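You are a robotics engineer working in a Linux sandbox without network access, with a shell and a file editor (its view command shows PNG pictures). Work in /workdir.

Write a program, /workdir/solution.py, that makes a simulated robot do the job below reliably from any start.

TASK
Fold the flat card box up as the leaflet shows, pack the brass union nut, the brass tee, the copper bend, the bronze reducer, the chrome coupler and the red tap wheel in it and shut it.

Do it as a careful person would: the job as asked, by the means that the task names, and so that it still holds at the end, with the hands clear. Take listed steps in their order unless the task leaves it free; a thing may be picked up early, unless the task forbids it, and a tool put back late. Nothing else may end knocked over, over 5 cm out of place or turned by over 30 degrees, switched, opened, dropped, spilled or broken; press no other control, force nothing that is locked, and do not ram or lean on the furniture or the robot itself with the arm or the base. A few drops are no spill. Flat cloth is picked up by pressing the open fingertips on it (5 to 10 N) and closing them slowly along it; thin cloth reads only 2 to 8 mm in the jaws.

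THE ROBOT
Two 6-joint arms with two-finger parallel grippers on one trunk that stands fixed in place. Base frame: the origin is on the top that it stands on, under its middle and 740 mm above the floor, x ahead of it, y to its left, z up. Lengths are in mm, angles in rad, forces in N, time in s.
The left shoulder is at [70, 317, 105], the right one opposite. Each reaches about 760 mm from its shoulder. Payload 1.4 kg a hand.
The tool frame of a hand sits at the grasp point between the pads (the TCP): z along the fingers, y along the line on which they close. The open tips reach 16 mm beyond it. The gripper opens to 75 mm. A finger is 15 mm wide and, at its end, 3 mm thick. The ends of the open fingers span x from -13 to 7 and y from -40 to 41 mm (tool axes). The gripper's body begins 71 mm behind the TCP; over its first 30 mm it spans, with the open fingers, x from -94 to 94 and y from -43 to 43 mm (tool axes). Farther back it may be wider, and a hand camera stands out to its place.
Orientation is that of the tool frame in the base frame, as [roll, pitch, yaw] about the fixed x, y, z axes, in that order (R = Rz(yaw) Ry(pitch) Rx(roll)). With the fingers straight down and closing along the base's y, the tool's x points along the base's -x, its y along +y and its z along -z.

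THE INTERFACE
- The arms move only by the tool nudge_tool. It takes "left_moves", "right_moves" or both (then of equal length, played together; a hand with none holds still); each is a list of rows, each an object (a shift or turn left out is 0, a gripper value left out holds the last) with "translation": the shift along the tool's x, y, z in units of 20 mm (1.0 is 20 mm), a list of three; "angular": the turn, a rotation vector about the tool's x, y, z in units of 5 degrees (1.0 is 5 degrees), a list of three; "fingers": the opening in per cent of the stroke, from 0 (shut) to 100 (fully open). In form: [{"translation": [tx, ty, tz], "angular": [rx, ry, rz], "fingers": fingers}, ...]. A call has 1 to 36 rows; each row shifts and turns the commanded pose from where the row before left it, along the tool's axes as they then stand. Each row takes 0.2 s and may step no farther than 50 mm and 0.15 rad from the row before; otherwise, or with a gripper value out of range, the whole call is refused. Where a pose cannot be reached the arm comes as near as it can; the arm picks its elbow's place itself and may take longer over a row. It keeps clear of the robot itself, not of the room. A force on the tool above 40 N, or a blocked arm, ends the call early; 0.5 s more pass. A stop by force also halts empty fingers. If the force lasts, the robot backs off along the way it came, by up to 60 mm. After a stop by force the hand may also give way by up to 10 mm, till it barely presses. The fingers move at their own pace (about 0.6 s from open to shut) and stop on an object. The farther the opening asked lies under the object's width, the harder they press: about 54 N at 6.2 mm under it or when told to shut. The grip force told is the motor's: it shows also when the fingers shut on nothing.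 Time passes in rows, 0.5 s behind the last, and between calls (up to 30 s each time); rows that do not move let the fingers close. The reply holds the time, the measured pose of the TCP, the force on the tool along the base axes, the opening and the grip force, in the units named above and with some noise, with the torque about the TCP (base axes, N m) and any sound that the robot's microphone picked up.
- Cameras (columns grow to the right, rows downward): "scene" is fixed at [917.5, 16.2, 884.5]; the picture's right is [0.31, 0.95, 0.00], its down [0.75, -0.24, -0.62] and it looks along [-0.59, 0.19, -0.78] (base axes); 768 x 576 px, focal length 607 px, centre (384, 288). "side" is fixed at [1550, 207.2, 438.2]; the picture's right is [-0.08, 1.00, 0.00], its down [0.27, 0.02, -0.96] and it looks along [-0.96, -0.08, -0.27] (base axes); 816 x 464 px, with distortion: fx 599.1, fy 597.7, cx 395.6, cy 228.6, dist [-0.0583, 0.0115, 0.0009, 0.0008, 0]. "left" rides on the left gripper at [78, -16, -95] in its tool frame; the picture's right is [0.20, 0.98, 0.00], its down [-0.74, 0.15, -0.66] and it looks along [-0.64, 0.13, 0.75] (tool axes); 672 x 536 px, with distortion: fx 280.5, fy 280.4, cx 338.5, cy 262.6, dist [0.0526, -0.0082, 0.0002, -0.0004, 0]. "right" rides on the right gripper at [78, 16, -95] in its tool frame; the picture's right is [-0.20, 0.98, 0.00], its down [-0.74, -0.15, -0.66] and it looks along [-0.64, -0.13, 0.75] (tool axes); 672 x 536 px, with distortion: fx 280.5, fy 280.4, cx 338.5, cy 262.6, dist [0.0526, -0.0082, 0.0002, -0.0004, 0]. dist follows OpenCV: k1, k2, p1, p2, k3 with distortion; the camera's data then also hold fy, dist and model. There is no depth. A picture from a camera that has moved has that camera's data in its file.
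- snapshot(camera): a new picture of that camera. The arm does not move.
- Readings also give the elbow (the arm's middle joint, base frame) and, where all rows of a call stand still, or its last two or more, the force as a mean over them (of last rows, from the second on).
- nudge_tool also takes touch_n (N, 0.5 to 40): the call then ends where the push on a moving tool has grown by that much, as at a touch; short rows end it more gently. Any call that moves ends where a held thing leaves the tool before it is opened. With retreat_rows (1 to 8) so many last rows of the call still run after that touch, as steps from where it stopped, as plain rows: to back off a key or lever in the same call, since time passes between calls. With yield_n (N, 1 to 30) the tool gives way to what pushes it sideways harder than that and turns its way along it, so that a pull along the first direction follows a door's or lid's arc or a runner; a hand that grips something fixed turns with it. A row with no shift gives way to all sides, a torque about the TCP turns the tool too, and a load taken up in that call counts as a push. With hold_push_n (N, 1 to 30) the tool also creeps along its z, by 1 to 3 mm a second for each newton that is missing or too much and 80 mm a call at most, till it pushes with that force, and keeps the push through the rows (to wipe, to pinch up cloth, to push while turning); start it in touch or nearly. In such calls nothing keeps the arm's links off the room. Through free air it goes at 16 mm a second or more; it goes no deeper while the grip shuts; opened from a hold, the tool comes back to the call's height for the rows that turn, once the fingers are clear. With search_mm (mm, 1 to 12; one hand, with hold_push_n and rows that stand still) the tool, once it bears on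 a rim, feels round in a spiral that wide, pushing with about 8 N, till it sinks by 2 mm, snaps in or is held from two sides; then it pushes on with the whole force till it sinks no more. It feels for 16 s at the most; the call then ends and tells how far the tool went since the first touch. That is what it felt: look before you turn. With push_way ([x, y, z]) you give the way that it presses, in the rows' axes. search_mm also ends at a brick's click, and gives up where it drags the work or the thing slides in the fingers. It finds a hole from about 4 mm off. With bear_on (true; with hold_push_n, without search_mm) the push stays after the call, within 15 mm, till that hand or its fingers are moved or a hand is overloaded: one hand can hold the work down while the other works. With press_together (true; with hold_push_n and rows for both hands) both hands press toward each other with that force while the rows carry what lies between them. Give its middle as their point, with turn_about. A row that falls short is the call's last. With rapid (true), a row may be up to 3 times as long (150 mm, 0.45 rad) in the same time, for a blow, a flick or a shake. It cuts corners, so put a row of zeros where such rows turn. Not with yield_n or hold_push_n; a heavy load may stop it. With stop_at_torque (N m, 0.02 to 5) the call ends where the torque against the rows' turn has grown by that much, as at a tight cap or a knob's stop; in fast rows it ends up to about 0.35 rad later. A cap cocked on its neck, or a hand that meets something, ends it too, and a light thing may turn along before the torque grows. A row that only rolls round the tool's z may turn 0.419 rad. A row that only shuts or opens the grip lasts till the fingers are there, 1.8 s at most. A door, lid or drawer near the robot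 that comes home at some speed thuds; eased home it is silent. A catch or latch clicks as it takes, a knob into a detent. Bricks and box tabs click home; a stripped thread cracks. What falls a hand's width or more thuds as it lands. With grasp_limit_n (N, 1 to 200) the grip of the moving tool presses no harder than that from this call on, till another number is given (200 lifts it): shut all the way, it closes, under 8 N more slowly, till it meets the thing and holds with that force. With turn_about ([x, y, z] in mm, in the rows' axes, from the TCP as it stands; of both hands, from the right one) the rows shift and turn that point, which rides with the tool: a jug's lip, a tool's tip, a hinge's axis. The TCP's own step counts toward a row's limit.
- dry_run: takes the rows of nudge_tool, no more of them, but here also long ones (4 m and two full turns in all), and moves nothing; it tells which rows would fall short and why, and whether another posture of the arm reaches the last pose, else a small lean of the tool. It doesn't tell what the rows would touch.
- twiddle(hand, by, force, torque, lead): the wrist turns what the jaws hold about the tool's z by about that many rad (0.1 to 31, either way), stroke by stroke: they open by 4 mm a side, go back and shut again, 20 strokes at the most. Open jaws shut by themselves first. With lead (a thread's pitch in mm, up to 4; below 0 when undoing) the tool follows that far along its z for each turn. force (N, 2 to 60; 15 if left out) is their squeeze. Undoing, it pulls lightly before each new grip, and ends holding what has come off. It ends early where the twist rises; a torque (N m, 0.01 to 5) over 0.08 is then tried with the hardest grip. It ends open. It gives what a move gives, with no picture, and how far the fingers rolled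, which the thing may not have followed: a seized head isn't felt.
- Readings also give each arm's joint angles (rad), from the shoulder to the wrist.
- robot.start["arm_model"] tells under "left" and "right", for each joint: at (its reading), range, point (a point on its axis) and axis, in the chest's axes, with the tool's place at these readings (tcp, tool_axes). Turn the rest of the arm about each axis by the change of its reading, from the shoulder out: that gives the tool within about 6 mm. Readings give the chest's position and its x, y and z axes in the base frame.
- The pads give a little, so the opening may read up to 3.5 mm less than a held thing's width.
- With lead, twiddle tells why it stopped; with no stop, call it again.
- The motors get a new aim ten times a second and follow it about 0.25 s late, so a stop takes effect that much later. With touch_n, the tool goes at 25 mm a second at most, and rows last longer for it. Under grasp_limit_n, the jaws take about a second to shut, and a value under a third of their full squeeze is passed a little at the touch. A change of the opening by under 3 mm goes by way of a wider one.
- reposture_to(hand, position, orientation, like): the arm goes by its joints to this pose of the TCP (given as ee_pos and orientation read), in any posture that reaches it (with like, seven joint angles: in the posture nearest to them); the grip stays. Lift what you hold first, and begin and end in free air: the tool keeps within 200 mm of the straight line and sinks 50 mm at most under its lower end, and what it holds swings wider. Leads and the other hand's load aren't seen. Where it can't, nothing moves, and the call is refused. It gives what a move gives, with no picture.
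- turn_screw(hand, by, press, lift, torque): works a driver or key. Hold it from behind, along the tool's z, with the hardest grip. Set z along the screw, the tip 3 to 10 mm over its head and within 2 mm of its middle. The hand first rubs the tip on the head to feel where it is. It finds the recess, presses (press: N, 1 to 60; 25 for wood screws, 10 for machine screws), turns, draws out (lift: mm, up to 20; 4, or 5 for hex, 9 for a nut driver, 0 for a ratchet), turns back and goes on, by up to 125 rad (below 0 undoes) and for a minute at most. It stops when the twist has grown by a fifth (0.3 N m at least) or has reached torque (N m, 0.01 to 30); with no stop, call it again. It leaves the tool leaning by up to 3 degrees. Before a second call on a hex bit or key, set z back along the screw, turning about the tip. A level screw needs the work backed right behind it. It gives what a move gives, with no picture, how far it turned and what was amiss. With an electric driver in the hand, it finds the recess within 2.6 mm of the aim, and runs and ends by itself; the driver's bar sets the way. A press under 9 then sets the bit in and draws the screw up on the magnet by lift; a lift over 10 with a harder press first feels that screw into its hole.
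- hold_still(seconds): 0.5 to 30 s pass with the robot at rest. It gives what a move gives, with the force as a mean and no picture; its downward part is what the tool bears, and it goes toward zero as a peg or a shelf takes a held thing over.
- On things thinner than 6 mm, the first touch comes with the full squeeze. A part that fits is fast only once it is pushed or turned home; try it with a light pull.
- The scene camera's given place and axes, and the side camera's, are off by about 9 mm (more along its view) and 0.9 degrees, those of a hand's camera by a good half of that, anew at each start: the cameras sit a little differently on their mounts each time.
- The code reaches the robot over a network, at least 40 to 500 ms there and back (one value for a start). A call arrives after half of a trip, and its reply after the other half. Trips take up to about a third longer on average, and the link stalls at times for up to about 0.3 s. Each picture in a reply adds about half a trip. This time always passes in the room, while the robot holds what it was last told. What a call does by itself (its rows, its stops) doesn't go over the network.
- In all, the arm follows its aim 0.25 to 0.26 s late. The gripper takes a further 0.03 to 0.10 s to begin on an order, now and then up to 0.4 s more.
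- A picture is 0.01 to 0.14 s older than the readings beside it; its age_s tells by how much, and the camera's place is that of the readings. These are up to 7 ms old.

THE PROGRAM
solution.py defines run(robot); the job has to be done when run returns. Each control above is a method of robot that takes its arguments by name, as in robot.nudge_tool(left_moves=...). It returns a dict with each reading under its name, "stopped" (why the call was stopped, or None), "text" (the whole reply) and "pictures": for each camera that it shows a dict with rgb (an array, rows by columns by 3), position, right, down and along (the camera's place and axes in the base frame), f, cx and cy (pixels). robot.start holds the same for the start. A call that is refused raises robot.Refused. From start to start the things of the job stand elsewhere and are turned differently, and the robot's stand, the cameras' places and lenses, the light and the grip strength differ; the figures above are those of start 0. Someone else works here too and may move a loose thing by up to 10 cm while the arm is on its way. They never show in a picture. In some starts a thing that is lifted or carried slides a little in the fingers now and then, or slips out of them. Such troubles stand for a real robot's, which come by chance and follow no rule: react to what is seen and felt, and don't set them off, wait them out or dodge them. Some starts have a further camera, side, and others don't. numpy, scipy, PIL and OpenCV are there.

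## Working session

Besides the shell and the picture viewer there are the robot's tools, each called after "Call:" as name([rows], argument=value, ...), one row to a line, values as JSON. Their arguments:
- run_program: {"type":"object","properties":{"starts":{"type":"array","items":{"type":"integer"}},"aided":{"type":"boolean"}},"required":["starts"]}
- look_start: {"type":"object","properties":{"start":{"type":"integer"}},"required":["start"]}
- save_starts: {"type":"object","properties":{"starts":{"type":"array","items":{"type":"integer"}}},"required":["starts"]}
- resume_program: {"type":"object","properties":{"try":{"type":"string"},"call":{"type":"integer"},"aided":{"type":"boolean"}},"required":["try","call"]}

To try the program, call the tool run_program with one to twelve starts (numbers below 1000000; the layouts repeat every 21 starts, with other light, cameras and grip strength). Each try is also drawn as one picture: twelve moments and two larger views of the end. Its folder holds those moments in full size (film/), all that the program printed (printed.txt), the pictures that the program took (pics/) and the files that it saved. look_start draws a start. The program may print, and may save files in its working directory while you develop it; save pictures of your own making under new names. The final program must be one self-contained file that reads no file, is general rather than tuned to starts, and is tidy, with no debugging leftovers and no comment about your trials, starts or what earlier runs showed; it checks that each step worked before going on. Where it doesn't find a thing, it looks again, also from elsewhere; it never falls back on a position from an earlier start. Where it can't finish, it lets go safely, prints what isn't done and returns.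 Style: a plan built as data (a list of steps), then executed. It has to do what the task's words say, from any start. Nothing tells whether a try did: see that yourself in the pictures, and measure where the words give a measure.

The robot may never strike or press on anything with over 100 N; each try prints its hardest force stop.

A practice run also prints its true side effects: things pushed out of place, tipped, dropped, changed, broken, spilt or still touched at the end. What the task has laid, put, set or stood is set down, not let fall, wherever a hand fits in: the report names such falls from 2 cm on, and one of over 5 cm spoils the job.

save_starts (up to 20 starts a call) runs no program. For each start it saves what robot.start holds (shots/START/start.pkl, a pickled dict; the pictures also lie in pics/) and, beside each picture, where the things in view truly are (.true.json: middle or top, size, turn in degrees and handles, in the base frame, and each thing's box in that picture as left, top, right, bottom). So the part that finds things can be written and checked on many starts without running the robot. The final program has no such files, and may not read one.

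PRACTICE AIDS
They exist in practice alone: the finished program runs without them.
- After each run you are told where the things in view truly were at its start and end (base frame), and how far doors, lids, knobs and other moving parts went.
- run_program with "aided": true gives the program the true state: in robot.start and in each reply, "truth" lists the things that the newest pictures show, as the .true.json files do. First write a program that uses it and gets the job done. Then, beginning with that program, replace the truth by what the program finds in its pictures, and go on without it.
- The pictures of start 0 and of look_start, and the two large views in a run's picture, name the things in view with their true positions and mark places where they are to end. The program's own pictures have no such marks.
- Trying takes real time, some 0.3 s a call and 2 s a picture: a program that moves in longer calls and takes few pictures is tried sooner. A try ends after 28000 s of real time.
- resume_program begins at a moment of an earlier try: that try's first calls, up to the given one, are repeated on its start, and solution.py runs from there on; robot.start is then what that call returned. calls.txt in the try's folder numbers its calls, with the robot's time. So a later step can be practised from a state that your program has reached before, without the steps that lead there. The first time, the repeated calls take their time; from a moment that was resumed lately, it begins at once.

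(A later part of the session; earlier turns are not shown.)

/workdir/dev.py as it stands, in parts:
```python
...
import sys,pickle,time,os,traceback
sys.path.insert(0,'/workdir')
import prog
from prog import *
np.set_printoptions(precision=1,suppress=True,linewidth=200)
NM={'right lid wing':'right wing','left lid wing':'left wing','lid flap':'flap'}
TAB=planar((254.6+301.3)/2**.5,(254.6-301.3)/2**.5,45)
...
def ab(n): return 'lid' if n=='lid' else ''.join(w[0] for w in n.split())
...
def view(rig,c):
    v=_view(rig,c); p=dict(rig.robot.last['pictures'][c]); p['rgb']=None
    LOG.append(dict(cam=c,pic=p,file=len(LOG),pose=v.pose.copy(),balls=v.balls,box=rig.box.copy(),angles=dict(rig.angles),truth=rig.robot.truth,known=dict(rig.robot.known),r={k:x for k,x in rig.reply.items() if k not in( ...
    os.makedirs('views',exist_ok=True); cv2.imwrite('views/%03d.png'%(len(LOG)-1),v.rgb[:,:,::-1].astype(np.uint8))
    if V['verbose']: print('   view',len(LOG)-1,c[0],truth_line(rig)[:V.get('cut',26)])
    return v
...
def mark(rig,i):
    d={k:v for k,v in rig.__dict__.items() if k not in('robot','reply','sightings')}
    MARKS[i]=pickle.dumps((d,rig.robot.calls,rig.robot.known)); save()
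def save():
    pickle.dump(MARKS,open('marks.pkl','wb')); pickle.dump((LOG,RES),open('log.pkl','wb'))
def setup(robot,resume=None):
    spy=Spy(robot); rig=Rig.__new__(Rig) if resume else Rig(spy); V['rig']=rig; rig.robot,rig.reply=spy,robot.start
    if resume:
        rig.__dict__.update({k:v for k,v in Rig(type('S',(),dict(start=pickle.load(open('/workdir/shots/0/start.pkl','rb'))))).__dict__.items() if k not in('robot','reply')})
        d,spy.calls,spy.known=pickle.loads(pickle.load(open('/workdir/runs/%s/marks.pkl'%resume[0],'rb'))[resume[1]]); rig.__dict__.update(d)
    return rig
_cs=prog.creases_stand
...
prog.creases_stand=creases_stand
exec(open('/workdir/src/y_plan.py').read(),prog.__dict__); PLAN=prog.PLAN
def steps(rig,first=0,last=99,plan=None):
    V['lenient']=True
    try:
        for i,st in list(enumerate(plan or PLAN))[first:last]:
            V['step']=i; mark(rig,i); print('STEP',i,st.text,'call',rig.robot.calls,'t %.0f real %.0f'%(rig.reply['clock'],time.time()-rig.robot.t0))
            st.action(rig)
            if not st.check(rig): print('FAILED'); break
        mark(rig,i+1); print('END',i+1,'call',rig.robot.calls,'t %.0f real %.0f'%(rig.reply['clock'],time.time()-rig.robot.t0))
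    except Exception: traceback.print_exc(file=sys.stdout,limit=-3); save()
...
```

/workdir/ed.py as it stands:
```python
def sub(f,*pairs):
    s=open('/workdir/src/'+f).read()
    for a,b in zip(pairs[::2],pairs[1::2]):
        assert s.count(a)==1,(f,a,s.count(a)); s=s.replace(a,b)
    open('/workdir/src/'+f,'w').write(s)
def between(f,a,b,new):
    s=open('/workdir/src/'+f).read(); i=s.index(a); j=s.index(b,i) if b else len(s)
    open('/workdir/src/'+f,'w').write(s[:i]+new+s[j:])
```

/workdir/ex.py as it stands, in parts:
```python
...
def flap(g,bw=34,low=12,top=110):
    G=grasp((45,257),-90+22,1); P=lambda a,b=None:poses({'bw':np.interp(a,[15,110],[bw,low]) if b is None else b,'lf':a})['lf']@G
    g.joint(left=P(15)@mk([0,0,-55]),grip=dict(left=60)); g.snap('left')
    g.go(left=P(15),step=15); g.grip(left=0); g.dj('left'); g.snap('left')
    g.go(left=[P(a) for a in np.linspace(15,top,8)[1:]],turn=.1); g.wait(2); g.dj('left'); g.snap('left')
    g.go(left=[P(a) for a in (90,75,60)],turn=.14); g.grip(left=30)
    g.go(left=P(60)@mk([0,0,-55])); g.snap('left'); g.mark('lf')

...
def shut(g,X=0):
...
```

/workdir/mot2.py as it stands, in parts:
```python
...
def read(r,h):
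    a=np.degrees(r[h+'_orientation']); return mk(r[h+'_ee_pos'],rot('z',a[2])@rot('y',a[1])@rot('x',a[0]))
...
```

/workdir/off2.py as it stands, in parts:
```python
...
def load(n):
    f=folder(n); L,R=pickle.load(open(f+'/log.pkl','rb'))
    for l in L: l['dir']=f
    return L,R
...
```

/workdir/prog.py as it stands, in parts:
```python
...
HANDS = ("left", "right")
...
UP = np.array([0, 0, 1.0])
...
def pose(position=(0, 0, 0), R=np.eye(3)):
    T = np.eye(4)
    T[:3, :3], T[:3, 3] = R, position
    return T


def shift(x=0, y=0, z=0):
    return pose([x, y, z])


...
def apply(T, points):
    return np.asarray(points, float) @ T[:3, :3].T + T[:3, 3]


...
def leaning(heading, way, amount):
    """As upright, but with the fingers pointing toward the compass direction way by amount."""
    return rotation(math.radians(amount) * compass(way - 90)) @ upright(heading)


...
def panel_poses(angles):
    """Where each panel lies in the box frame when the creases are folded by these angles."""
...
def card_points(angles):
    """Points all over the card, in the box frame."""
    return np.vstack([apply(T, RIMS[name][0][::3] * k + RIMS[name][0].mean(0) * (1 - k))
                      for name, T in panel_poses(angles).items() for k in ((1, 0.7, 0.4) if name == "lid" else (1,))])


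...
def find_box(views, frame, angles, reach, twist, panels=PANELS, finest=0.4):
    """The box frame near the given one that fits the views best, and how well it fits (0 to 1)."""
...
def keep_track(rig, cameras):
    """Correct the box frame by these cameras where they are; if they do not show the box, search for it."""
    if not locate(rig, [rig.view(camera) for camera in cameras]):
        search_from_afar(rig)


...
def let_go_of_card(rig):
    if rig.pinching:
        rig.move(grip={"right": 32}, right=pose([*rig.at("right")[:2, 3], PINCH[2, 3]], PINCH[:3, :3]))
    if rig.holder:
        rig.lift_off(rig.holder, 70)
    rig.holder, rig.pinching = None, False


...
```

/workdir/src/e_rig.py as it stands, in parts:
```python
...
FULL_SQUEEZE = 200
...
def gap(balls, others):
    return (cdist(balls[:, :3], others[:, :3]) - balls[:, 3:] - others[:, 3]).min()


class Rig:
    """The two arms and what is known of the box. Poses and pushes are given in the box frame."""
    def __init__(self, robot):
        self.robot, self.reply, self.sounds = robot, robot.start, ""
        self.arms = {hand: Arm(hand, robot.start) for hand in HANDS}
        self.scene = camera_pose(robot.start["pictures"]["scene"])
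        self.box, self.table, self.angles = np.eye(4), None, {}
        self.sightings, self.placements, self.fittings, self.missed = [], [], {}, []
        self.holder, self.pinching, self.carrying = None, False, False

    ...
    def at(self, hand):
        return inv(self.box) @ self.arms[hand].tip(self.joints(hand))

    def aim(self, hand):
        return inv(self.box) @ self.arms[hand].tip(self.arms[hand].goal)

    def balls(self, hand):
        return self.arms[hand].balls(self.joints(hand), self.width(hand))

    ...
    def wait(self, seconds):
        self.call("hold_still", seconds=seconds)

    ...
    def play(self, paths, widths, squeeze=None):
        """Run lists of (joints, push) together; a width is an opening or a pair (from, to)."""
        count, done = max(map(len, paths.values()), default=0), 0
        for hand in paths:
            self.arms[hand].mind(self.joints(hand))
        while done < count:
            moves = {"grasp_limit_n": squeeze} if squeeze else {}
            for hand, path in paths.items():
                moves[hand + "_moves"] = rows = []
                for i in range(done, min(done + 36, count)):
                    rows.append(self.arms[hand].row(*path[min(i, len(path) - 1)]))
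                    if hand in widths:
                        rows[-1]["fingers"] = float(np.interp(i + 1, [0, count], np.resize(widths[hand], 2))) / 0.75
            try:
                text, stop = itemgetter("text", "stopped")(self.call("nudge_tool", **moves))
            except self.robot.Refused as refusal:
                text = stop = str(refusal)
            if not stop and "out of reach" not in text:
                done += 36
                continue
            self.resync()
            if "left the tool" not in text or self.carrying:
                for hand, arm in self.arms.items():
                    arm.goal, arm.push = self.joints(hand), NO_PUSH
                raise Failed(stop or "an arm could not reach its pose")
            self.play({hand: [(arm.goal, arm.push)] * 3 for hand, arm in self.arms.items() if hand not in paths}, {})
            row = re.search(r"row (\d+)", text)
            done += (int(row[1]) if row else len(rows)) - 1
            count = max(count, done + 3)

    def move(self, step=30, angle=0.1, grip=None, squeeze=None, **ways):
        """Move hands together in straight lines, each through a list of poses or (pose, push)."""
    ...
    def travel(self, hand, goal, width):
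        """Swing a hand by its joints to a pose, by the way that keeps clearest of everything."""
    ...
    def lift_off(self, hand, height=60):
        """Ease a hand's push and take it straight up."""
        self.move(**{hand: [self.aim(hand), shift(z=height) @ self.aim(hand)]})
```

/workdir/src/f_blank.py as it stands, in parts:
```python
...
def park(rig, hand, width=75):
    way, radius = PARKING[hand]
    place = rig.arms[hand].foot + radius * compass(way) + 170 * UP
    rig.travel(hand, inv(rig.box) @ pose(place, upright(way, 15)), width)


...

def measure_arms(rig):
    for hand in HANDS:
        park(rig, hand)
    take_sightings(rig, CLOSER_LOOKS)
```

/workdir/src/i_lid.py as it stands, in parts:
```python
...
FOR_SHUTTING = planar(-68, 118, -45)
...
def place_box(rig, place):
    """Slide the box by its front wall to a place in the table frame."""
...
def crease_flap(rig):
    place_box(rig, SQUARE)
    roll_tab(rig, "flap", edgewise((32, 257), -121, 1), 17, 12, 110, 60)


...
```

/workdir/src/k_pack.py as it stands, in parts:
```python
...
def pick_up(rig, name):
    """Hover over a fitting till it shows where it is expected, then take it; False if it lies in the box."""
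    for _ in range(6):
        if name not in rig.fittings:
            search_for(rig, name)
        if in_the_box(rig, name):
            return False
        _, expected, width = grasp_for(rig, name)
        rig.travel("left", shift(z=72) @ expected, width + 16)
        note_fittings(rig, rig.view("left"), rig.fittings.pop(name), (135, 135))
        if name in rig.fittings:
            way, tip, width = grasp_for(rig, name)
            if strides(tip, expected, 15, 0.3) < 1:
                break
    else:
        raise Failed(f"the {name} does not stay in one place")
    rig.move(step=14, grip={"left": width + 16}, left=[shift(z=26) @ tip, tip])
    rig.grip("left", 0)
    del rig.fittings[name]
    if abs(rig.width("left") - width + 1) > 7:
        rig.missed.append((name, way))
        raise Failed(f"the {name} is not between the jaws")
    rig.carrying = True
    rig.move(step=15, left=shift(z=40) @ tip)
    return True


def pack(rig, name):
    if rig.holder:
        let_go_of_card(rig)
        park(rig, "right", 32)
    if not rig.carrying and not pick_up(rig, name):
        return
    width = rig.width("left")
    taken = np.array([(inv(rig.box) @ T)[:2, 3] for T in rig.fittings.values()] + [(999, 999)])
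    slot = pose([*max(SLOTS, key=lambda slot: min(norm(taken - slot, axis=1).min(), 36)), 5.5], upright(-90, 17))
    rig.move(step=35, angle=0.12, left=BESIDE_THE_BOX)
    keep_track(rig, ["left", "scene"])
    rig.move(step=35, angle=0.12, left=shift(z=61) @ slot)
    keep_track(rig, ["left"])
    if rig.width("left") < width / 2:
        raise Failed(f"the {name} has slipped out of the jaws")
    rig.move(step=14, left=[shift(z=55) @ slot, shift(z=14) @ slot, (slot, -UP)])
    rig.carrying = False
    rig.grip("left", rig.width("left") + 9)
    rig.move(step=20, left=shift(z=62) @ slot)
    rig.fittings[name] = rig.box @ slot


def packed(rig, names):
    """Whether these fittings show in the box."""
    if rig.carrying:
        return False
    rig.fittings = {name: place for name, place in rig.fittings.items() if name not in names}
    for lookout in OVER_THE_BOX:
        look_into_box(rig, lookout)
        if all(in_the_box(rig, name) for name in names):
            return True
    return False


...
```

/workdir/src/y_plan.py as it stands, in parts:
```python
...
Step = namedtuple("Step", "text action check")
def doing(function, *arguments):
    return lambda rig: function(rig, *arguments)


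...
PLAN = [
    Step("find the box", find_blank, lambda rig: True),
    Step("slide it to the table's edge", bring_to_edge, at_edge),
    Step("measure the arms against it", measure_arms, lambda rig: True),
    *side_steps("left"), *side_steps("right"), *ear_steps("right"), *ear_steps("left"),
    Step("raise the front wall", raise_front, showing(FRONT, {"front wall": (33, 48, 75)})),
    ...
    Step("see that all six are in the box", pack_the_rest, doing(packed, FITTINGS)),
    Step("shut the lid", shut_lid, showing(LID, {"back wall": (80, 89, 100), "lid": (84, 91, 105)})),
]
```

```bash
cd /workdir; cat > src/l_shut.py <<'E'
# ---------------------------------------------------------------- shutting the box

ON_LID, ON_FLAP = leaning(0, -90, 36), leaning(0, 90, 12)
BY_FRONT_WALL = pose([0, -73, 41], leaning(0, 90, 45))
LID_STATES = {                  # the angles of back wall, lid and flap
    "open": (25, 6, 55), "fallen back": (46, 12, 55), "upright": (75, 42, 50), "over": (90, 54, 55),
    "sprung back": (80, 62, 35), "ajar": (89, 75, 42), "flap outside": (90, 83, 38),
    "tucked": (90, 83, 96), "shut": (89, 92, 88),
}


def swung(angle):
    """The lid's pose when it and the back wall have together come round by that angle; 180 is shut."""
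    return panel_poses({"back wall": min(angle, 90), "lid": max(angle - 90, 0)})["lid"]


def hooking(angle):
    """The left fingers lie under the lid's far edge."""
    R = leaning(0, -90, np.interp(angle, [0, 25], [52, 45]))
    tip = apply(swung(angle), [0, 243, 0]) + np.interp(angle, [0, 25], [0, 20]) * R[:, 2] + [0, 3, 0]
    return pose(tip, R), np.array([0, -0.5, 0.3])


def pushing(angle, forward=0, moment=None, lift=0):
    """The left fingers press on the lid, in the end near its crease, where they also keep the box from sliding."""
    T, across, lever = swung(angle), -ON_LID[:, 1], np.interp(angle, [100, 140], [98, 68])
    contact = apply(T, [0, 114 + lever, 0]) if angle > 55 else apply(T, [0, 243, 0]) + 20 * ON_LID[:, 2] - 5 * across
    push = (moment or np.interp(angle, [25, 90, 100, 140], [50, 200, 275, 200])) / lever * T[:3, 2] - [0, forward, 0]
    push[2] -= np.interp(angle, [55, 70, 110, 130], [0, 1.2, 1.2, 0])
    return pose(contact + lift * UP - np.interp(angle, [140, 170], [3.5, -3.5]) * across, ON_LID), push


def tucking(y, z, force=0):
    """The shut right fingers push the flap backward."""
    return pose([0, y, z], ON_FLAP), np.array([0, force, 0])


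def lid_shows(rig, wanted):
    """Whether the box fits the pictures best with its lid in one of the wanted states."""
    views = [rig.view(camera) for camera in ("scene", *HANDS)]
    for reach, twist in ((24, 6), (112, 20)):
        fits = []
        for state, angles in LID_STATES.items():
            angles = {**rig.angles, **dict(zip(("back wall", "lid", "flap"), angles))}
            fits.append((*find_box(views, rig.box, angles, reach, twist), angles, state))
        frame, quality, angles, state = max(fits, key=itemgetter(1))
        if quality > 0.22:
            rig.box, rig.angles = frame, angles
            return state in wanted
    return False


def swing_lid(rig):
    """The left hand brings the lid over and keeps it there, while the right steadies the box."""
    if rig.angles["back wall"] > 60:
        return bear_on_lid(rig)
    place_box(rig, FOR_SHUTTING)
    let_go_of_card(rig)
    first = max(rig.angles["back wall"] - 8, 1)
    behind = shift(y=35) @ hooking(first)[0]
    rig.travel("left", shift(z=70) @ behind, 0)
    keep_track(rig, HANDS)
    rig.move(left=behind)
    rig.travel("right", shift(0, -35, 8) @ BY_FRONT_WALL, 0)
    rig.move(step=10, right=BY_FRONT_WALL)
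    rig.move(step=12, left=[hooking(a) for a in (first, 8, 16, 25, 35) if a >= first] + [pushing(45), pushing(55)])
    rig.move(step=12, left=[pushing(a) for a in (70, 80, 90, 100, 110, 120, 130, 135, 142)],
             right=(BY_FRONT_WALL, np.array([0, 2, 0])))
    rig.holder = "left"
    rig.move(step=20, right=[shift(0, -42, 10) @ BY_FRONT_WALL, tucking(-112, 72)])


def bear_on_lid(rig):
    """Put the left fingers on a lid that already leans over the box, and the right ones before its flap."""
    if rig.holder != "left":
        now = min(rig.angles["back wall"] + rig.angles["lid"], 160)
        rig.travel("right", tucking(-120, 72)[0], 0)
        rig.travel("left", pushing(now)[0] @ shift(z=-50), 0)
        rig.move(step=10, left=[pushing(angle) for angle in (now, (now + 142) / 2, 142) if angle >= now])
        rig.holder = "left"


def tuck_flap(rig):
    """The right hand bends the flap till it drops in behind the front wall; the left holds against it."""
    bear_on_lid(rig)
    rig.move(step=8, left=pushing(144), right=tucking(-112, 72))
    for angle in (150, 156):
        sag = np.clip((rig.aim("left") - rig.at("left"))[2, 3], -5, 8)
        rig.move(step=5, left=pushing(angle, lift=sag))
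    rig.move(step=4, left=[pushing(156, pull, lift=sag) for pull in (0, 0.5, 1.5, 2)],
             right=[tucking(-89, 72), tucking(-77, 63, 2.5), tucking(-65, 59, 4), tucking(-58, 58, 5)])
    rig.move(step=3, left=[pushing(164, 2, lift=sag), pushing(171, 2, 300, sag)], right=tucking(-58, 57, 5))
    rig.move(step=10, left=pushing(171, 0.5, 300, sag), right=tucking(-112, 72))


def press_lid(rig):
    if rig.angles["flap"] < 80:
        tuck_flap(rig)
    bear_on_lid(rig)
    rig.move(step=3, left=pushing(180, 1, 750))
    rig.wait(4)
    rig.lift_off("left", 90)
    rig.holder = None
E
cat > src/x_recover.py <<'E'
# ---------------------------------------------------------------- getting out of trouble

def back_off(rig):
    """Let go of the card and draw both hands out of the work; a fitting stays in the hand."""
    if rig.width("left") < 12:
        rig.carrying = None
    for hand in HANDS:
        tip, width = rig.at(hand), rig.width(hand)
        with suppress(Failed):
            if hand == "left" and rig.carrying is not None:
                rig.move(left=shift(z=max(70 - tip[2, 3], 0)) @ tip)
            elif tip[2, 3] < 150:
                rig.move(grip={hand: min(width + 16, 75) if width > 1 else 0}, squeeze=FULL_SQUEEZE, **{hand: tip})
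                out = tip @ shift(z=-50)
                rig.move(step=15, **{hand: [out, shift(z=max(100 - out[2, 3], 10)) @ out]})
    rig.holder, rig.pinching = None, False


def let_go(rig):
    """Put a fitting back that is still in the hand, and take the hands away."""
    back_off(rig)
    with suppress(Failed):
        if rig.carrying is not None:
            place = inv(rig.box) @ rig.carrying
            rig.move(left=[shift(z=60) @ place, shift(z=12) @ place, place])
            rig.carrying = None
            back_off(rig)
        clear_hands(rig)


def clear_hands(rig):
    for hand in HANDS:
        park(rig, hand, 60)


def hands_clear(rig):
    card = np.pad(apply(rig.box, card_points(rig.angles)), [(0, 0), (0, 1)])
    return all(gap(rig.balls(hand), card) > 20 for hand in HANDS)
E
cat > /tmp/e.py <<'E'
import sys; sys.path.insert(0,'/workdir')
from ed import *
sub('e_rig.py','self.holder, self.pinching, self.carrying = None, False, False','self.holder, self.pinching = None, False\n        self.carrying = None        # the pose in which the left hand took the fitting that it holds',
'or self.carrying:','or self.carrying is not None:')
sub('k_pack.py','    rig.carrying = True\n','    rig.carrying = rig.box @ tip\n','if not rig.carrying and not','if rig.carrying is None and not','    rig.carrying = False\n','    rig.carrying = None\n','    if rig.carrying:\n','    if rig.carrying is not None:\n')
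sub('i_lid.py','17, 12, 110, 60)','17, 12, 118, 64)')
sub('f_blank.py','def measure_arms(rig):','def measured(rig, times):\n    return rig.table is not None and len(rig.placements) >= times\n\n\ndef measure_arms(rig):')
sub('y_plan.py','find_blank, lambda rig: True','find_blank, doing(measured, 1)','measure_arms, lambda rig: True','measure_arms, doing(measured, 2)')
between('y_plan.py','    Step("shut the lid"','','''    Step("swing the lid over", swing_lid, doing(lid_shows, ["over", "sprung back", "ajar"])),
    Step("tuck the flap in", tuck_flap, doing(lid_shows, ["tucked", "shut"])),
    Step("press the lid home", press_lid, doing(lid_shows, ["shut"])),
    Step("take the hands away", clear_hands, hands_clear),
]
TRIES = 4


def carry_out(rig, step):
    """Do a step till its check passes; whether it did."""
    for _ in range(TRIES):
        try:
            step.action(rig)
            if step.check(rig):
                return True
            print(f"Not yet done: {step.text}.")
        except Failed as trouble:
            print(f"Trouble in the step '{step.text}': {trouble}.")
            back_off(rig)
            with suppress(Failed):
                if step.check(rig):
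                    return True
    return False


def run(robot):
    rig = Rig(robot)
    for index, step in enumerate(PLAN):
        if not carry_out(rig, step):
            let_go(rig)
            print("Not done:", "; ".join(step.text for step in PLAN[index:]) + ".")
            return
    print("The box is folded, packed and shut.")
''')
s=open('/workdir/dev.py').read()
s=s.replace('''            st.action(rig)
            if not st.check(rig): print('FAILED'); break''','''            if not prog.carry_out(rig,st): print('FAILED'); mark(rig,i+1); prog.let_go(rig); break''')
s=s.replace('''        mark(rig,i+1); print('END\'''','''        else: mark(rig,i+1)
        save(); print('END\'''')
s=s.replace("V['lenient']=True\n","V.setdefault('lenient',True)\n")
s=s.replace("exec(open('/workdir/src/y_plan.py')","""_ls=prog.lid_shows
def lid_shows(rig,wanted):
    rig.robot.known={}; ok=_ls(rig,wanted); K={NM.get(n[14:],n[14:]):t['now'] for n,t in rig.robot.known.items() if 'now' in t}
    print('  CHECK',ok,' '.join('%s %.0f/%s'%(ab(n),rig.angles.get(n,0),K.get(n)) for n in ('back wall','lid','flap'))); return ok
prog.lid_shows=lid_shows
exec(open('/workdir/src/y_plan.py')""")
s=s.replace("d,spy.calls,spy.known=pickle.loads(pickle.load(open('/workdir/runs/%s/marks.pkl'%resume[0],'rb'))[resume[1]]); rig.__dict__.update(d)","d,spy.calls,spy.known=pickle.loads(pickle.load(open('/workdir/runs/%s/marks.pkl'%resume[0],'rb'))[resume[1]]); rig.__dict__.update(d)\n        if rig.carrying is False: rig.carrying=None")
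s=s.replace("from prog import *\n","from prog import *\ndel run\n",1)
open('/workdir/dev.py','w').write(s)
E
python3 /tmp/e.py; cat build.py; python3 build.py; cat > solution.py <<'E'
import sys; sys.path.insert(0,'/workdir')
from dev import *
def run(robot):
    rig=setup(robot,('068_start12',28))
    steps(rig,29,40)
E
```

```text
import glob
src='\n\n\n'.join(open(f).read().strip() for f in sorted(glob.glob('/workdir/src/[a-y]_*.py')))+'\n'
open('/workdir/prog.py','w').write(src)
```

Call:
resume_program(try="068_start12", call=450, aided=true)

```text
start 12: the program ran to its end; ended at 938 s after 41 calls; force stops 0; side effects: none; picture: runs/074_start12/film.png
truly, at the start (base frame, mm): flat card box middle [245.0, 79.0, 2.0], turned 12.0 degrees; brass union nut middle [471.0, 332.0, 12.0], turned -20.0 degrees; flat card box inside top [245.0, 81.0, 3.0], turned 12.0 degrees; brass tee middle [529.0, 310.0, 14.0], turned -20.0 degrees; copper bend middle [596.0, 287.0, 13.0], turned -20.0 degrees; bronze reducer middle [495.0, 398.0, 14.0], turned -20.0 degrees; chrome coupler middle [554.0, 377.0, 14.0], turned -20.0 degrees; red tap wheel middle [612.0, 356.0, 13.0], turned -20.0 degrees; pink t-shirt middle [312.0, 496.0, 31.0], its own corners (two of the hem, then the upper outer ends) [[379.0, 426.0, 2.0], [313.0, 468.0, 1.0], [385.0, 569.0, 1.0], [317.0, 393.0, 3.0]], the middle of its top edge [300.0, 590.0, 2.0], 18% lying open; flat card box inner wall middle [276.0, -61.0, 2.0], turned to 0.0 degrees (shut 90.0, open 0.0); flat card box wall top middle [271.0, -36.0, 2.0], turned to -0.0 degrees (shut 90.0, open 0.0); flat card box lid flap middle [190.0, 333.0, 2.0], turned to 0.0 degrees (shut 90.0, open 0.0);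 flat card box right front ear middle [382.0, 12.0, 2.0], turned to -0.0 degrees (shut 90.0, open 0.0); flat card box front wall middle [265.0, -11.0, 2.0], turned to -0.0 degrees (shut 90.0, open 0.0); flat card box left front ear middle [149.0, -39.0, 2.0], turned to -0.0 degrees (shut 90.0, open 0.0); flat card box right lid wing middle [313.0, 279.0, 2.0], turned to 0.0 degrees (shut 90.0, open 0.0)
truly, at the end (base frame, mm): flat card box middle [259.0, -3.0, 2.0], turned 2.0 degrees; brass union nut middle [205.0, 25.0, 11.0], turned -147.0 degrees; flat card box inside top [259.0, -1.0, 3.0], turned 2.0 degrees; brass tee middle [259.0, 34.0, 13.0], turned -98.0 degrees; bronze reducer middle [205.0, -16.0, 13.0], turned -139.0 degrees; chrome coupler middle [264.0, -8.0, 13.0], turned -87.0 degrees; red tap wheel middle [247.0, -23.0, 21.0], turned -97.0 degrees; pink t-shirt middle [312.0, 496.0, 31.0], its own corners (two of the hem, then the upper outer ends) [[379.0, 426.0, 2.0], [313.0, 468.0, 1.0], [385.0, 569.0, 1.0], [317.0, 393.0, 3.0]], the middle of its top edge [300.0, 590.0, 2.0], 18% lying open; fittings tray middle [547.0, 332.0, 6.0], turned -19.0 degrees; flat card box right back ear middle [328.0, 62.0, 24.0], turned to 96.4 degrees (shut 90.0, open 0.0); flat card box back wall middle [257.0, 67.0, 24.0], turned to 88.3 degrees (shut 90.0, open 0.0); flat card box wall top middle [261.0, -69.0, 47.0], turned to 88.5 degrees (shut 90.0, open 0.0); flat card box front wall middle [261.0, -72.0, 24.0], turned to 89.4 degrees (shut 90.0, open 0.0); flat card box inner wall middle [261.0, -65.0, 25.0], turned to 91.2 degrees (shut 90.0, open 0.0); flat card box lid flap middle [260.0, -61.0, 23.0], turned to 84.8 degrees (shut 90.0, open 0.0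); flat card box left back ear middle [186.0, 58.0, 24.0], turned to 96.3 degrees (shut 90.0, open 0.0)
truly, parts that move: flat card box inner wall turns from 90 (shut) to 0 (open) degrees: 0 at the start, 0 to 91.8 on the way, 91.2 at the end; flat card box wall top turns from 90 (shut) to 0 (open) degrees: -0 at the start, -0 to 88.9 on the way, 88.5 at the end; flat card box lid flap turns from 90 (shut) to 0 (open) degrees: 0 at the start, 0 to 104.8 on the way, 84.8 at the end; flat card box right front ear turns from 90 (shut) to 0 (open) degrees: -0 at the start, -0 to 89.6 on the way, 89.6 at the end; flat card box front wall turns from 90 (shut) to 0 (open) degrees: -0 at the start, -0 to 90.4 on the way, 89.4 at the end; flat card box left front ear turns from 90 (shut) to 0 (open) degrees: -0 at the start, -0 to 89.8 on the way, 89.6 at the end; flat card box right lid wing turns from 90 (shut) to 0 (open) degrees: 0 at the start, 0 to 95.9 on the way, 95.8 at the end; flat card box left back ear turns from 90 (shut) to 0 (open) degrees: 98.5 at the start, 96.3 to 98.5 on the way, 96.3 at the end
STEP 29 swing the lid over call 450 t 830 real 0
   view 0 l true (-62.3 49.6 -0.0) rw=
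   view 1 r true (-62.3 49.6 -0.0) wt=
     find_box (-60.7 50.1 1.5) q0.24 0.1s
     find_box (-60.7 50.1 1.3) q0.24 0.2s
     find_box (-60.7 50.1 1.5) q0.00 0.0s
     find_box (-60.7 50.1 1.5) q0.00 0.0s
   view 2 l true (-74.3 115.3 -43.0) i
   view 3 r true (-74.3 115.3 -43.0) i
     find_box (-74.9 118.6 -43.7) q0.35 0.1s
   view 4 l true (-74.3 115.3 -44.0) w
   view 5 r true (-74.3 115.3 -44.0) w
     find_box (-75.3 119.9 -43.2) q0.24 0.1s
     find_box (-119.2 -6.0 -50.8) q0.07 0.3s
   view 6 s true (-72.9 116.7 -43.0) l
   view 7 l true (-72.9 116.7 -43.0) l
   view 8 r true (-72.9 116.7 -43.0) l
     find_box (-73.8 122.6 -43.2) q0.12 1.9s
     find_box (-73.8 122.6 -43.2) q0.16 1.6s
     find_box (-73.2 121.1 -43.5) q0.15 1.3s
     find_box (-73.7 120.5 -43.7) q0.32 1.3s
     find_box (-73.7 121.6 -43.2) q0.19 1.1s
     find_box (-73.8 122.6 -43.0) q0.23 1.1s
     find_box (-74.3 121.0 -43.5) q0.20 1.1s
     find_box (-73.7 121.6 -43.5) q0.23 1.4s
     find_box (-74.3 122.1 -43.5) q0.23 1.5s
  CHECK True bw 90/90.9 lid 54/53.7 f 55/51.3
STEP 30 tuck the flap in call 474 t 872 real 87
   view 9 s true (-72.9 116.7 -43.0) l
   view 10 l true (-72.9 116.7 -43.0) l
   view 11 r true (-72.9 116.7 -43.0) l
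     find_box (-75.3 120.0 -43.7) q0.18 1.6s
     find_box (-74.8 120.5 -43.2) q0.20 1.5s
     find_box (-74.2 120.0 -43.2) q0.24 1.0s
     find_box (-75.3 121.0 -43.7) q0.27 1.0s
     find_box (-74.8 120.5 -43.2) q0.25 0.9s
     find_box (-74.8 120.5 -44.0) q0.18 0.9s
     find_box (-78.4 115.6 -42.7) q0.21 0.9s
     find_box (-74.8 120.5 -43.7) q0.29 1.1s
     find_box (-74.8 120.5 -43.5) q0.34 1.5s
  CHECK True bw 89/89.3 lid 92/88.8 f 88/90.9
STEP 31 press the lid home call 483 t 898 real 151
   view 12 s true (-73.6 116.0 -43.0) w
   view 13 l true (-73.6 116.0 -43.0) w
   view 14 r true (-73.6 116.0 -43.0) w
     find_box (-74.2 118.9 -43.5) q0.21 1.8s
     find_box (-74.2 118.9 -43.5) q0.22 1.8s
     find_box (-72.0 117.9 -43.2) q0.21 1.2s
     find_box (-74.2 120.0 -43.7) q0.30 1.2s
     find_box (-74.7 119.4 -43.2) q0.24 1.1s
     find_box (-73.7 120.5 -43.7) q0.25 1.2s
     find_box (-72.6 120.6 -44.2) q0.28 1.2s
     find_box (-73.7 119.5 -43.2) q0.35 1.6s
     find_box (-73.7 119.5 -43.7) q0.44 1.6s
  CHECK True bw 89/88.3 lid 92/94.3 f 88/84.8
STEP 32 take the hands away call 489 t 919 real 214
END 33 call 491 t 938 real 234
```

```bash
cd /workdir; cat > /tmp/e.py <<'E'
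import sys; sys.path.insert(0,'/workdir')
from ed import *
sub('l_shut.py','((24, 6), (112, 20))','((32, 4), (112, 20))','angles, reach, twist), angles','angles, reach, twist, finest=0.9), angles')
E
python3 /tmp/e.py; python3 build.py; cat > solution.py <<'E'
import sys; sys.path.insert(0,'/workdir')
from dev import *
def run(robot):
    steps(setup(robot))
E
cat > sumr.py <<'E'
"summary of runs: steps, checks, troubles"
import sys,glob,re
for a in sys.argv[1:]:
    for d in sorted(glob.glob('/workdir/runs/'+a+'*')):
        print('==',d.split('/')[-1]); o=''
        for l in open(d+'/printed.txt'):
            l=l.rstrip()
            if l.startswith('STEP'): m=re.match(r'STEP (\d+) .* call (\d+) t (\d+)',l); o+='\n'*(len(o.split('\n')[-1])>110)+' [%s c%s]'%m.groups()[:2]
            elif l.startswith('  CHECK'): o+=' '+re.sub(r'\.\d','',l[8:]).replace('True ','').replace('False','**FALSE**').replace('None','-')
            elif l.startswith(('  !!','Trouble','Not','FAILED','END','Trace','  File','The box')) or 'Error' in l: o+='\n    '+l.strip()[:170]+'\n'
        print(o.replace('\n\n','\n'))
E
```

```text
(no output)
```

Call:
run_program(starts=[1,13], aided=true)

```text
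start 1: the program ran to its end; ended at 752 s after 422 calls; force stops 0; side effects: none; picture: runs/075_start1/film.png
truly, at the start (base frame, mm): flat card box middle [272.0, 98.0, 2.0], turned 25.0 degrees; brass union nut middle [571.0, 439.0, 12.0], turned -113.0 degrees; flat card box inside top [271.0, 99.0, 3.0], turned 25.0 degrees; brass tee middle [546.0, 382.0, 14.0], turned -113.0 degrees; copper bend middle [520.0, 317.0, 13.0], turned -113.0 degrees; bronze reducer middle [636.0, 412.0, 14.0], turned -113.0 degrees; chrome coupler middle [612.0, 354.0, 14.0], turned -113.0 degrees; red tap wheel middle [588.0, 297.0, 13.0], turned -113.0 degrees; pink t-shirt middle [361.0, 523.0, 35.0], its own corners (two of the hem, then the upper outer ends) [[415.0, 462.0, 2.0], [349.0, 503.0, 1.0], [419.0, 604.0, 1.0], [353.0, 428.0, 3.0]], the middle of its top edge [334.0, 625.0, 2.0], 17% lying open; flat card box lid flap middle [161.0, 333.0, 2.0], turned to 0.0 degrees (shut 90.0, open 0.0); flat card box inner wall middle [333.0, -32.0, 2.0], turned to 0.0 degrees (shut 90.0, open 0.0); flat card box wall top middle [322.0, -9.0, 2.0], turned to -0.0 degrees (shut 90.0, open 0.0); flat card box right lid wing middle [293.0, 308.0, 2.0], turned to 0.0 degrees (shut 90.0, open 0.0); flat card box left front ear middle [205.0, -38.0, 2.0], turned to -0.0 degrees (shut 90.0, open 0.0); flat card box front wall middle [311.0, 15.0, 2.0], turned to -0.0 degrees (shut 90.0, open 0.0); flat card box lid middle [196.0, 259.0, 2.0], turned to -0.0 degrees (shut 90.0, open 0.0)
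truly, at the end (base frame, mm): flat card box middle [345.0, -40.0, 2.0], turned 45.0 degrees; brass union nut middle [571.0, 439.0, 12.0], turned -113.0 degrees; flat card box inside top [344.0, -39.0, 3.0], turned 45.0 degrees; brass tee middle [546.0, 382.0, 14.0], turned -113.0 degrees; copper bend middle [520.0, 317.0, 13.0], turned -113.0 degrees; bronze reducer middle [636.0, 412.0, 14.0], turned -113.0 degrees; chrome coupler middle [612.0, 354.0, 14.0], turned -113.0 degrees; red tap wheel middle [588.0, 297.0, 13.0], turned -113.0 degrees; pink t-shirt middle [361.0, 523.0, 35.0], its own corners (two of the hem, then the upper outer ends) [[415.0, 462.0, 2.0], [349.0, 503.0, 1.0], [419.0, 604.0, 1.0], [353.0, 428.0, 3.0]], the middle of its top edge [334.0, 625.0, 2.0], 17% lying open; fittings tray middle [582.0, 367.0, 6.0], turned -113.0 degrees; flat card box right lid wing middle [295.0, 165.0, 2.0], turned to 0.2 degrees (shut 90.0, open 0.0); flat card box left front ear middle [345.0, -147.0, 29.0], turned to 69.2 degrees (shut 90.0, open 0.0); flat card box inner wall middle [429.0, -124.0, 23.0], turned to 64.9 degrees (shut 90.0, open 0.0); flat card box wall top middle [428.0, -123.0, 0.0], turned to 31.9 degrees (shut 90.0, open 0.0); flat card box left side middle [273.0, -112.0, 24.0], turned to 77.0 degrees (shut 90.0, open 0.0); flat card box right back ear middle [356.0, 59.0, 29.0], turned to 96.5 degrees (shut 90.0, open 0.0)
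truly, parts that move: flat card box lid flap turns from 90 (shut) to 0 (open) degrees: 0 at the start, 0 to 0 on the way, -0 at the end; flat card box inner wall turns from 90 (shut) to 0 (open) degrees: 0 at the start, 0 to 115.4 on the way, 64.9 at the end; flat card box wall top turns from 90 (shut) to 0 (open) degrees: -0 at the start, -0 to 97.7 on the way, 31.9 at the end; flat card box right lid wing turns from 90 (shut) to 0 (open) degrees: 0 at the start, 0 to 0.2 on the way, 0.2 at the end; flat card box left front ear turns from 90 (shut) to 0 (open) degrees: -0 at the start, -2.6 to 144.2 on the way, 69.2 at the end; flat card box front wall turns from 90 (shut) to 0 (open) degrees: -0 at the start, -32.1 to 92 on the way, -4.3 at the end; flat card box lid turns from 90 (shut) to 0 (open) degrees: -0 at the start, -0 to 3.7 on the way, 0.1 at the end; flat card box right front ear turns from 90 (shut) to 0 (open) degrees: -0 at the start, -2.1 to 155.2 on the way, 84.9 at the end
.0 30.2 -0.3) q0.62 0.0s
     find_angle front wall 0 q0.47 0.2s
   view 43 r true (-40.3 31.9 -0.0) rbe
     find_box (-51.0 30.7 -0.3) q0.54 0.1s
     find_angle front wall 0 q0.50 0.4s
   view 44 s true (-40.3 31.9 -0.0) rbe
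     find_box (-50.4 31.7 -0.1) q0.51 0.2s
     find_angle front wall 0 q0.55 0.6s
  CHECK False fw 0/-0.9
   view 45 l true (-40.3 31.9 -0.0) rbe
   view 46 r true (-40.3 31.9 -0.0) rbe
     find_box (-49.9 31.7 -0.1) q0.53 0.1s
   view 47 r true (-39.6 31.2 -0.0) rbe
     find_box (-51.9 30.7 -0.1) q0.61 0.0s
     find_angle front wall 50 q0.50 0.2s
  CHECK True fw 50/47.3
STEP 12 fold the wall's top over call 238 t 407 real 585
  !! 245 stopped in row 13 (right hand): the held thing left the tool; the commanded pose is now the measured one
   view 48 r true (-38.9 29.1 -0.0) lbe
     find_box (-50.5 30.2 -0.4) q0.52 0.0s
     find_angle front wall 42 q0.45 0.2s
     find_angle wall top 52 q0.24 0.1s
  CHECK True fw 42/None wt 52/None
STEP 13 fold the inner wall down call 254 t 439 real 632
  !! 266 stopped in row 6 (right hand): the held thing left the tool; the commanded pose is now the measured one
Not yet done: fold the inner wall down.
  !! 292 stopped in row 4 (right hand): the held thing left the tool; the commanded pose is now the measured one
Not yet done: fold the inner wall down.
STEP 14 press its tabs into the slots call 320 t 566 real 853
   view 49 r true (-38.9 29.1 -0.0) lbe
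     find_box (-48.5 27.7 -0.4) q0.37 0.1s
     find_angle front wall 84 q0.33 0.2s
  CHECK True fw 84/None
Not yet done: press its tabs into the slots.
   view 50 r true (-38.2 28.4 -0.0) lbe
     find_box (-49.5 28.2 -0.4) q0.37 0.1s
     find_angle front wall 80 q0.29 0.2s
  CHECK True fw 80/None
Not yet done: press its tabs into the slots.
   view 51 r true (-38.2 28.4 -0.0) lbe
     find_box (-48.4 32.7 -0.4) q0.35 0.1s
     find_box (-48.8 32.6 -0.4) q0.35 0.5s
     find_angle front wall 0 q0.34 0.2s
   view 52 r true (-38.2 28.4 -0.0) lbe
     find_box (-48.4 32.7 -0.4) q0.41 0.1s
     find_angle front wall 0 q0.36 0.4s
   view 53 s true (-38.2 28.4 -0.0) lbe
     find_box (-48.4 32.7 -0.3) q0.36 0.3s
     find_angle front wall 82 q0.27 0.6s
  CHECK True fw 82/None
Not yet done: press its tabs into the slots.
   view 54 r true (-38.2 28.4 -0.0) lbe
     find_box (-48.0 29.2 -0.3) q0.35 0.1s
     find_angle front wall 86 q0.22 0.2s
  CHECK True fw 86/None
Not yet done: press its tabs into the slots.
FAILED
END 15 call 419 t 752 real 1141

start 13: the program ran to its end; ended at 114 s after 72 calls; force stops 0; side effects: none; picture: runs/075_start13/film.png
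truly, at the start (base frame, mm): flat card box middle [194.0, 74.0, 2.0], turned 33.0 degrees; brass union nut middle [387.0, 200.0, 12.0], turned -41.0 degrees; flat card box inside top [193.0, 75.0, 3.0], turned 33.0 degrees; brass tee middle [432.0, 158.0, 14.0], turned -41.0 degrees; copper bend middle [486.0, 113.0, 13.0], turned -41.0 degrees; bronze reducer middle [433.0, 253.0, 14.0], turned -41.0 degrees; chrome coupler middle [479.0, 212.0, 14.0], turned -41.0 degrees; red tap wheel middle [526.0, 171.0, 13.0], turned -41.0 degrees; fittings tray middle [458.0, 188.0, 6.0], turned -41.0 degrees; flat card box right back ear middle [243.0, 215.0, 2.0], turned to 0.0 degrees (shut 90.0, open 0.0); pink t-shirt middle [326.0, 487.0, 35.0], its own corners (two of the hem, then the upper outer ends) [[380.0, 427.0, 2.0], [313.0, 468.0, 1.0], [384.0, 568.0, 1.0], [317.0, 393.0, 3.0]], the middle of its top edge [298.0, 589.0, 2.0], 17% lying open; flat card box right side middle [294.0, 139.0, 2.0], turned to 0.0 degrees (shut 90.0, open 0.0); flat card box right lid wing middle [185.0, 285.0, 2.0], turned to 0.0 degrees (shut 90.0, open 0.0); flat card box right front ear middle [346.0, 61.0, 2.0], turned to -0.0 degrees (shut 90.0, open 0.0); flat card box inner wall middle [273.0, -46.0, 2.0], turned to 0.0 degrees (shut 90.0, open 0.0); flat card box back wall middle [144.0, 150.0, 2.0], turned to -0.0 degrees (shut 90.0, open 0.0)
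truly, at the end (base frame, mm): flat card box middle [175.0, 218.0, 2.0], turned 72.0 degrees; brass union nut middle [417.0, 244.0, 12.0], turned -56.0 degrees; flat card box inside top [174.0, 218.0, 3.0], turned 72.0 degrees; brass tee middle [451.0, 192.0, 14.0], turned -56.0 degrees; copper bend middle [492.0, 136.0, 13.0], turned -57.0 degrees; bronze reducer middle [475.0, 283.0, 14.0], turned -56.0 degrees; chrome coupler middle [511.0, 232.0, 14.0], turned -56.0 degrees; red tap wheel middle [546.0, 181.0, 13.0], turned -57.0 degrees; pink t-shirt middle [326.0, 487.0, 35.0], its own corners (two of the hem, then the upper outer ends) [[380.0, 427.0, 2.0], [313.0, 468.0, 1.0], [384.0, 568.0, 1.0], [317.0, 393.0, 3.0]], the middle of its top edge [298.0, 589.0, 2.0], 17% lying open; flat card box right front ear middle [301.0, 302.0, 2.0], turned to 0.6 degrees (shut 90.0, open 0.0); flat card box right side middle [212.0, 331.0, 2.0], turned to 0.3 degrees (shut 90.0, open 0.0); fittings tray middle [485.0, 215.0, 6.0], turned -57.0 degrees; flat card box wall top middle [288.0, 182.0, 2.0], turned to 0.1 degrees (shut 90.0, open 0.0); flat card box inner wall middle [312.0, 174.0, 2.0], turned to 0.0 degrees (shut 90.0, open 0.0); flat card box front wall middle [263.0, 190.0, 2.0], turned to 0.3 degrees (shut 90.0, open 0.0); flat card box right back ear middle [125.0, 359.0, 2.0], turned to 0.3 degrees (shut 90.0, open 0.0)
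truly, parts that move: flat card box right back ear turns from 90 (shut) to 0 (open) degrees: 0 at the start, 0 to 0.3 on the way, 0.3 at the end; flat card box right side turns from 90 (shut) to 0 (open) degrees: 0 at the start, 0 to 0.3 on the way, 0.3 at the end; flat card box right lid wing turns from 90 (shut) to 0 (open) degrees: 0 at the start, 0 to 0 on the way, 0 at the end; flat card box right front ear turns from 90 (shut) to 0 (open) degrees: -0 at the start, -0 to 1.1 on the way, 0.6 at the end; flat card box inner wall turns from 90 (shut) to 0 (open) degrees: 0 at the start, 0 to 0 on the way, 0 at the end; flat card box back wall turns from 90 (shut) to 0 (open) degrees: -0 at the start, -0 to -0 on the way, 0 at the end; flat card box wall top turns from 90 (shut) to 0 (open) degrees: -0 at the start, -0 to 0.1 on the way, 0.1 at the end; flat card box lid turns from 90 (shut) to 0 (open) degrees: -0 at the start, -0 to -0 on the way, -0 at the end
STEP 0 find the box call 0 t 0 real 0
   view 0 s true (-65.1 216.4 -12.0) 
     search_box (-81.3 217.9 -12.2) q0.37 2.4s
   view 1 s true (-65.1 216.4 -12.0) 
     search_box (-81.6 217.9 -12.2) q0.38 2.1s
   view 2 l true (-65.1 216.4 -12.0) 
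   view 3 l true (-65.1 216.4 -12.0) 
   view 4 l true (-65.1 216.4 -12.0) 
   view 5 l true (-65.1 216.4 -12.0) 
   view 6 r true (-65.1 216.4 -12.0) 
   view 7 r true (-65.1 216.4 -12.0) 
   view 8 r true (-65.1 216.4 -12.0) 
   view 9 r true (-65.1 216.4 -12.0) 
     fit_arms (-60.7 212.1 -11.4) misses [0.3 0.9 0.6 0.8 0.8 0.6 0.6 0.9] 0.4s
     find_table (104.7 478.3 94.0) 4.5s
STEP 1 slide it to the table's edge call 32 t 46 real 93
  !! 36 left hand out of reach, approached as far as the arm can: row 12 (row 12: the arm would meet the robot's body; short by 4.0 mm and 0.035 rad)
Trouble in the step 'slide it to the table's edge': an arm could not reach its pose.
  !! 43 left hand out of reach, approached as far as the arm can: row 6 (row 6: the arm would meet the other arm; short by 4.0 mm and 0.035 rad)
Trouble in the step 'slide it to the table's edge': an arm could not reach its pose.
  !! 46 left hand out of reach, approached as far as the arm can: row 5 (row 5: the arm would meet the other arm; short by 4.0 mm and 0.0 rad)
  !! 53 left hand out of reach, approached as far as the arm can: row 12 (row 12: the arm would meet the robot's body; short by 3.0 mm and 0.035 rad)
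Trouble in the step 'slide it to the table's edge': an arm could not reach its pose.
  !! 60 left hand out of reach, approached as far as the arm can: row 7 (row 7: the arm would meet the other arm; short by 8.0 mm and 0.052 rad)
Trouble in the step 'slide it to the table's edge': an arm could not reach its pose.
FAILED
END 2 call 70 t 114 real 210
```

```bash
cd /workdir; python3 sumr.py 075 076
```

```text
== 075_start1
 [0 c0] [1 c32] [2 c53] [3 c93] ls 78/76 [4 c112] rs 80/77 [5 c133] rs 74/70 rbe 94/97 [6 c152] rs 74/69 rfe 84/85
 [7 c168] rs 78/76 [8 c172] ls 64/61 lbe 96/98 [9 c196] ls 70/69 lfe 82/80 [10 c212] ls 78/77 [11 c216]
    !! 217 left hand out of reach, approached as far as the arm can: row 22 (row 22: the arm would meet the other arm; short by 25.0 mm and 0.07 rad)
    Trouble in the step 'raise the front wall': an arm could not reach its pose.
    !! 219 left hand out of reach, approached as far as the arm can: row 1 (row 1: the arm would meet the other arm; short by 5.0 mm and 0.017 rad)
    !! 221 right hand out of reach, approached as far as the arm can: row 1 (row 1: the arm would meet the other arm; short by 5.0 mm and 0.017 rad)
 **FALSE** fw 0/-0 fw 50/47 [12 c238]
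    !! 245 stopped in row 13 (right hand): the held thing left the tool; the commanded pose is now the measured one
 fw 42/- wt 52/- [13 c254]
    !! 266 stopped in row 6 (right hand): the held thing left the tool; the commanded pose is now the measured one
    Not yet done: fold the inner wall down.
    !! 292 stopped in row 4 (right hand): the held thing left the tool; the commanded pose is now the measured one
    Not yet done: fold the inner wall down.
 [14 c320] fw 84/-
    Not yet done: press its tabs into the slots.
 fw 80/-
    Not yet done: press its tabs into the slots.
 fw 82/-
    Not yet done: press its tabs into the slots.
 fw 86/-
    Not yet done: press its tabs into the slots.
    FAILED
    END 15 call 419 t 752 real 1141

== 075_start13
 [0 c0] [1 c32]
    !! 36 left hand out of reach, approached as far as the arm can: row 12 (row 12: the arm would meet the robot's body; short by 4.0 mm and 0.035 rad)
    Trouble in the step 'slide it to the table's edge': an arm could not reach its pose.
    !! 43 left hand out of reach, approached as far as the arm can: row 6 (row 6: the arm would meet the other arm; short by 4.0 mm and 0.035 rad)
    Trouble in the step 'slide it to the table's edge': an arm could not reach its pose.
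    !! 46 left hand out of reach, approached as far as the arm can: row 5 (row 5: the arm would meet the other arm; short by 4.0 mm and 0.0 rad)
    !! 53 left hand out of reach, approached as far as the arm can: row 12 (row 12: the arm would meet the robot's body; short by 3.0 mm and 0.035 rad)
    Trouble in the step 'slide it to the table's edge': an arm could not reach its pose.
    !! 60 left hand out of reach, approached as far as the arm can: row 7 (row 7: the arm would meet the other arm; short by 8.0 mm and 0.052 rad)
    Trouble in the step 'slide it to the table's edge': an arm could not reach its pose.
    FAILED
    END 2 call 70 t 114 real 210
```

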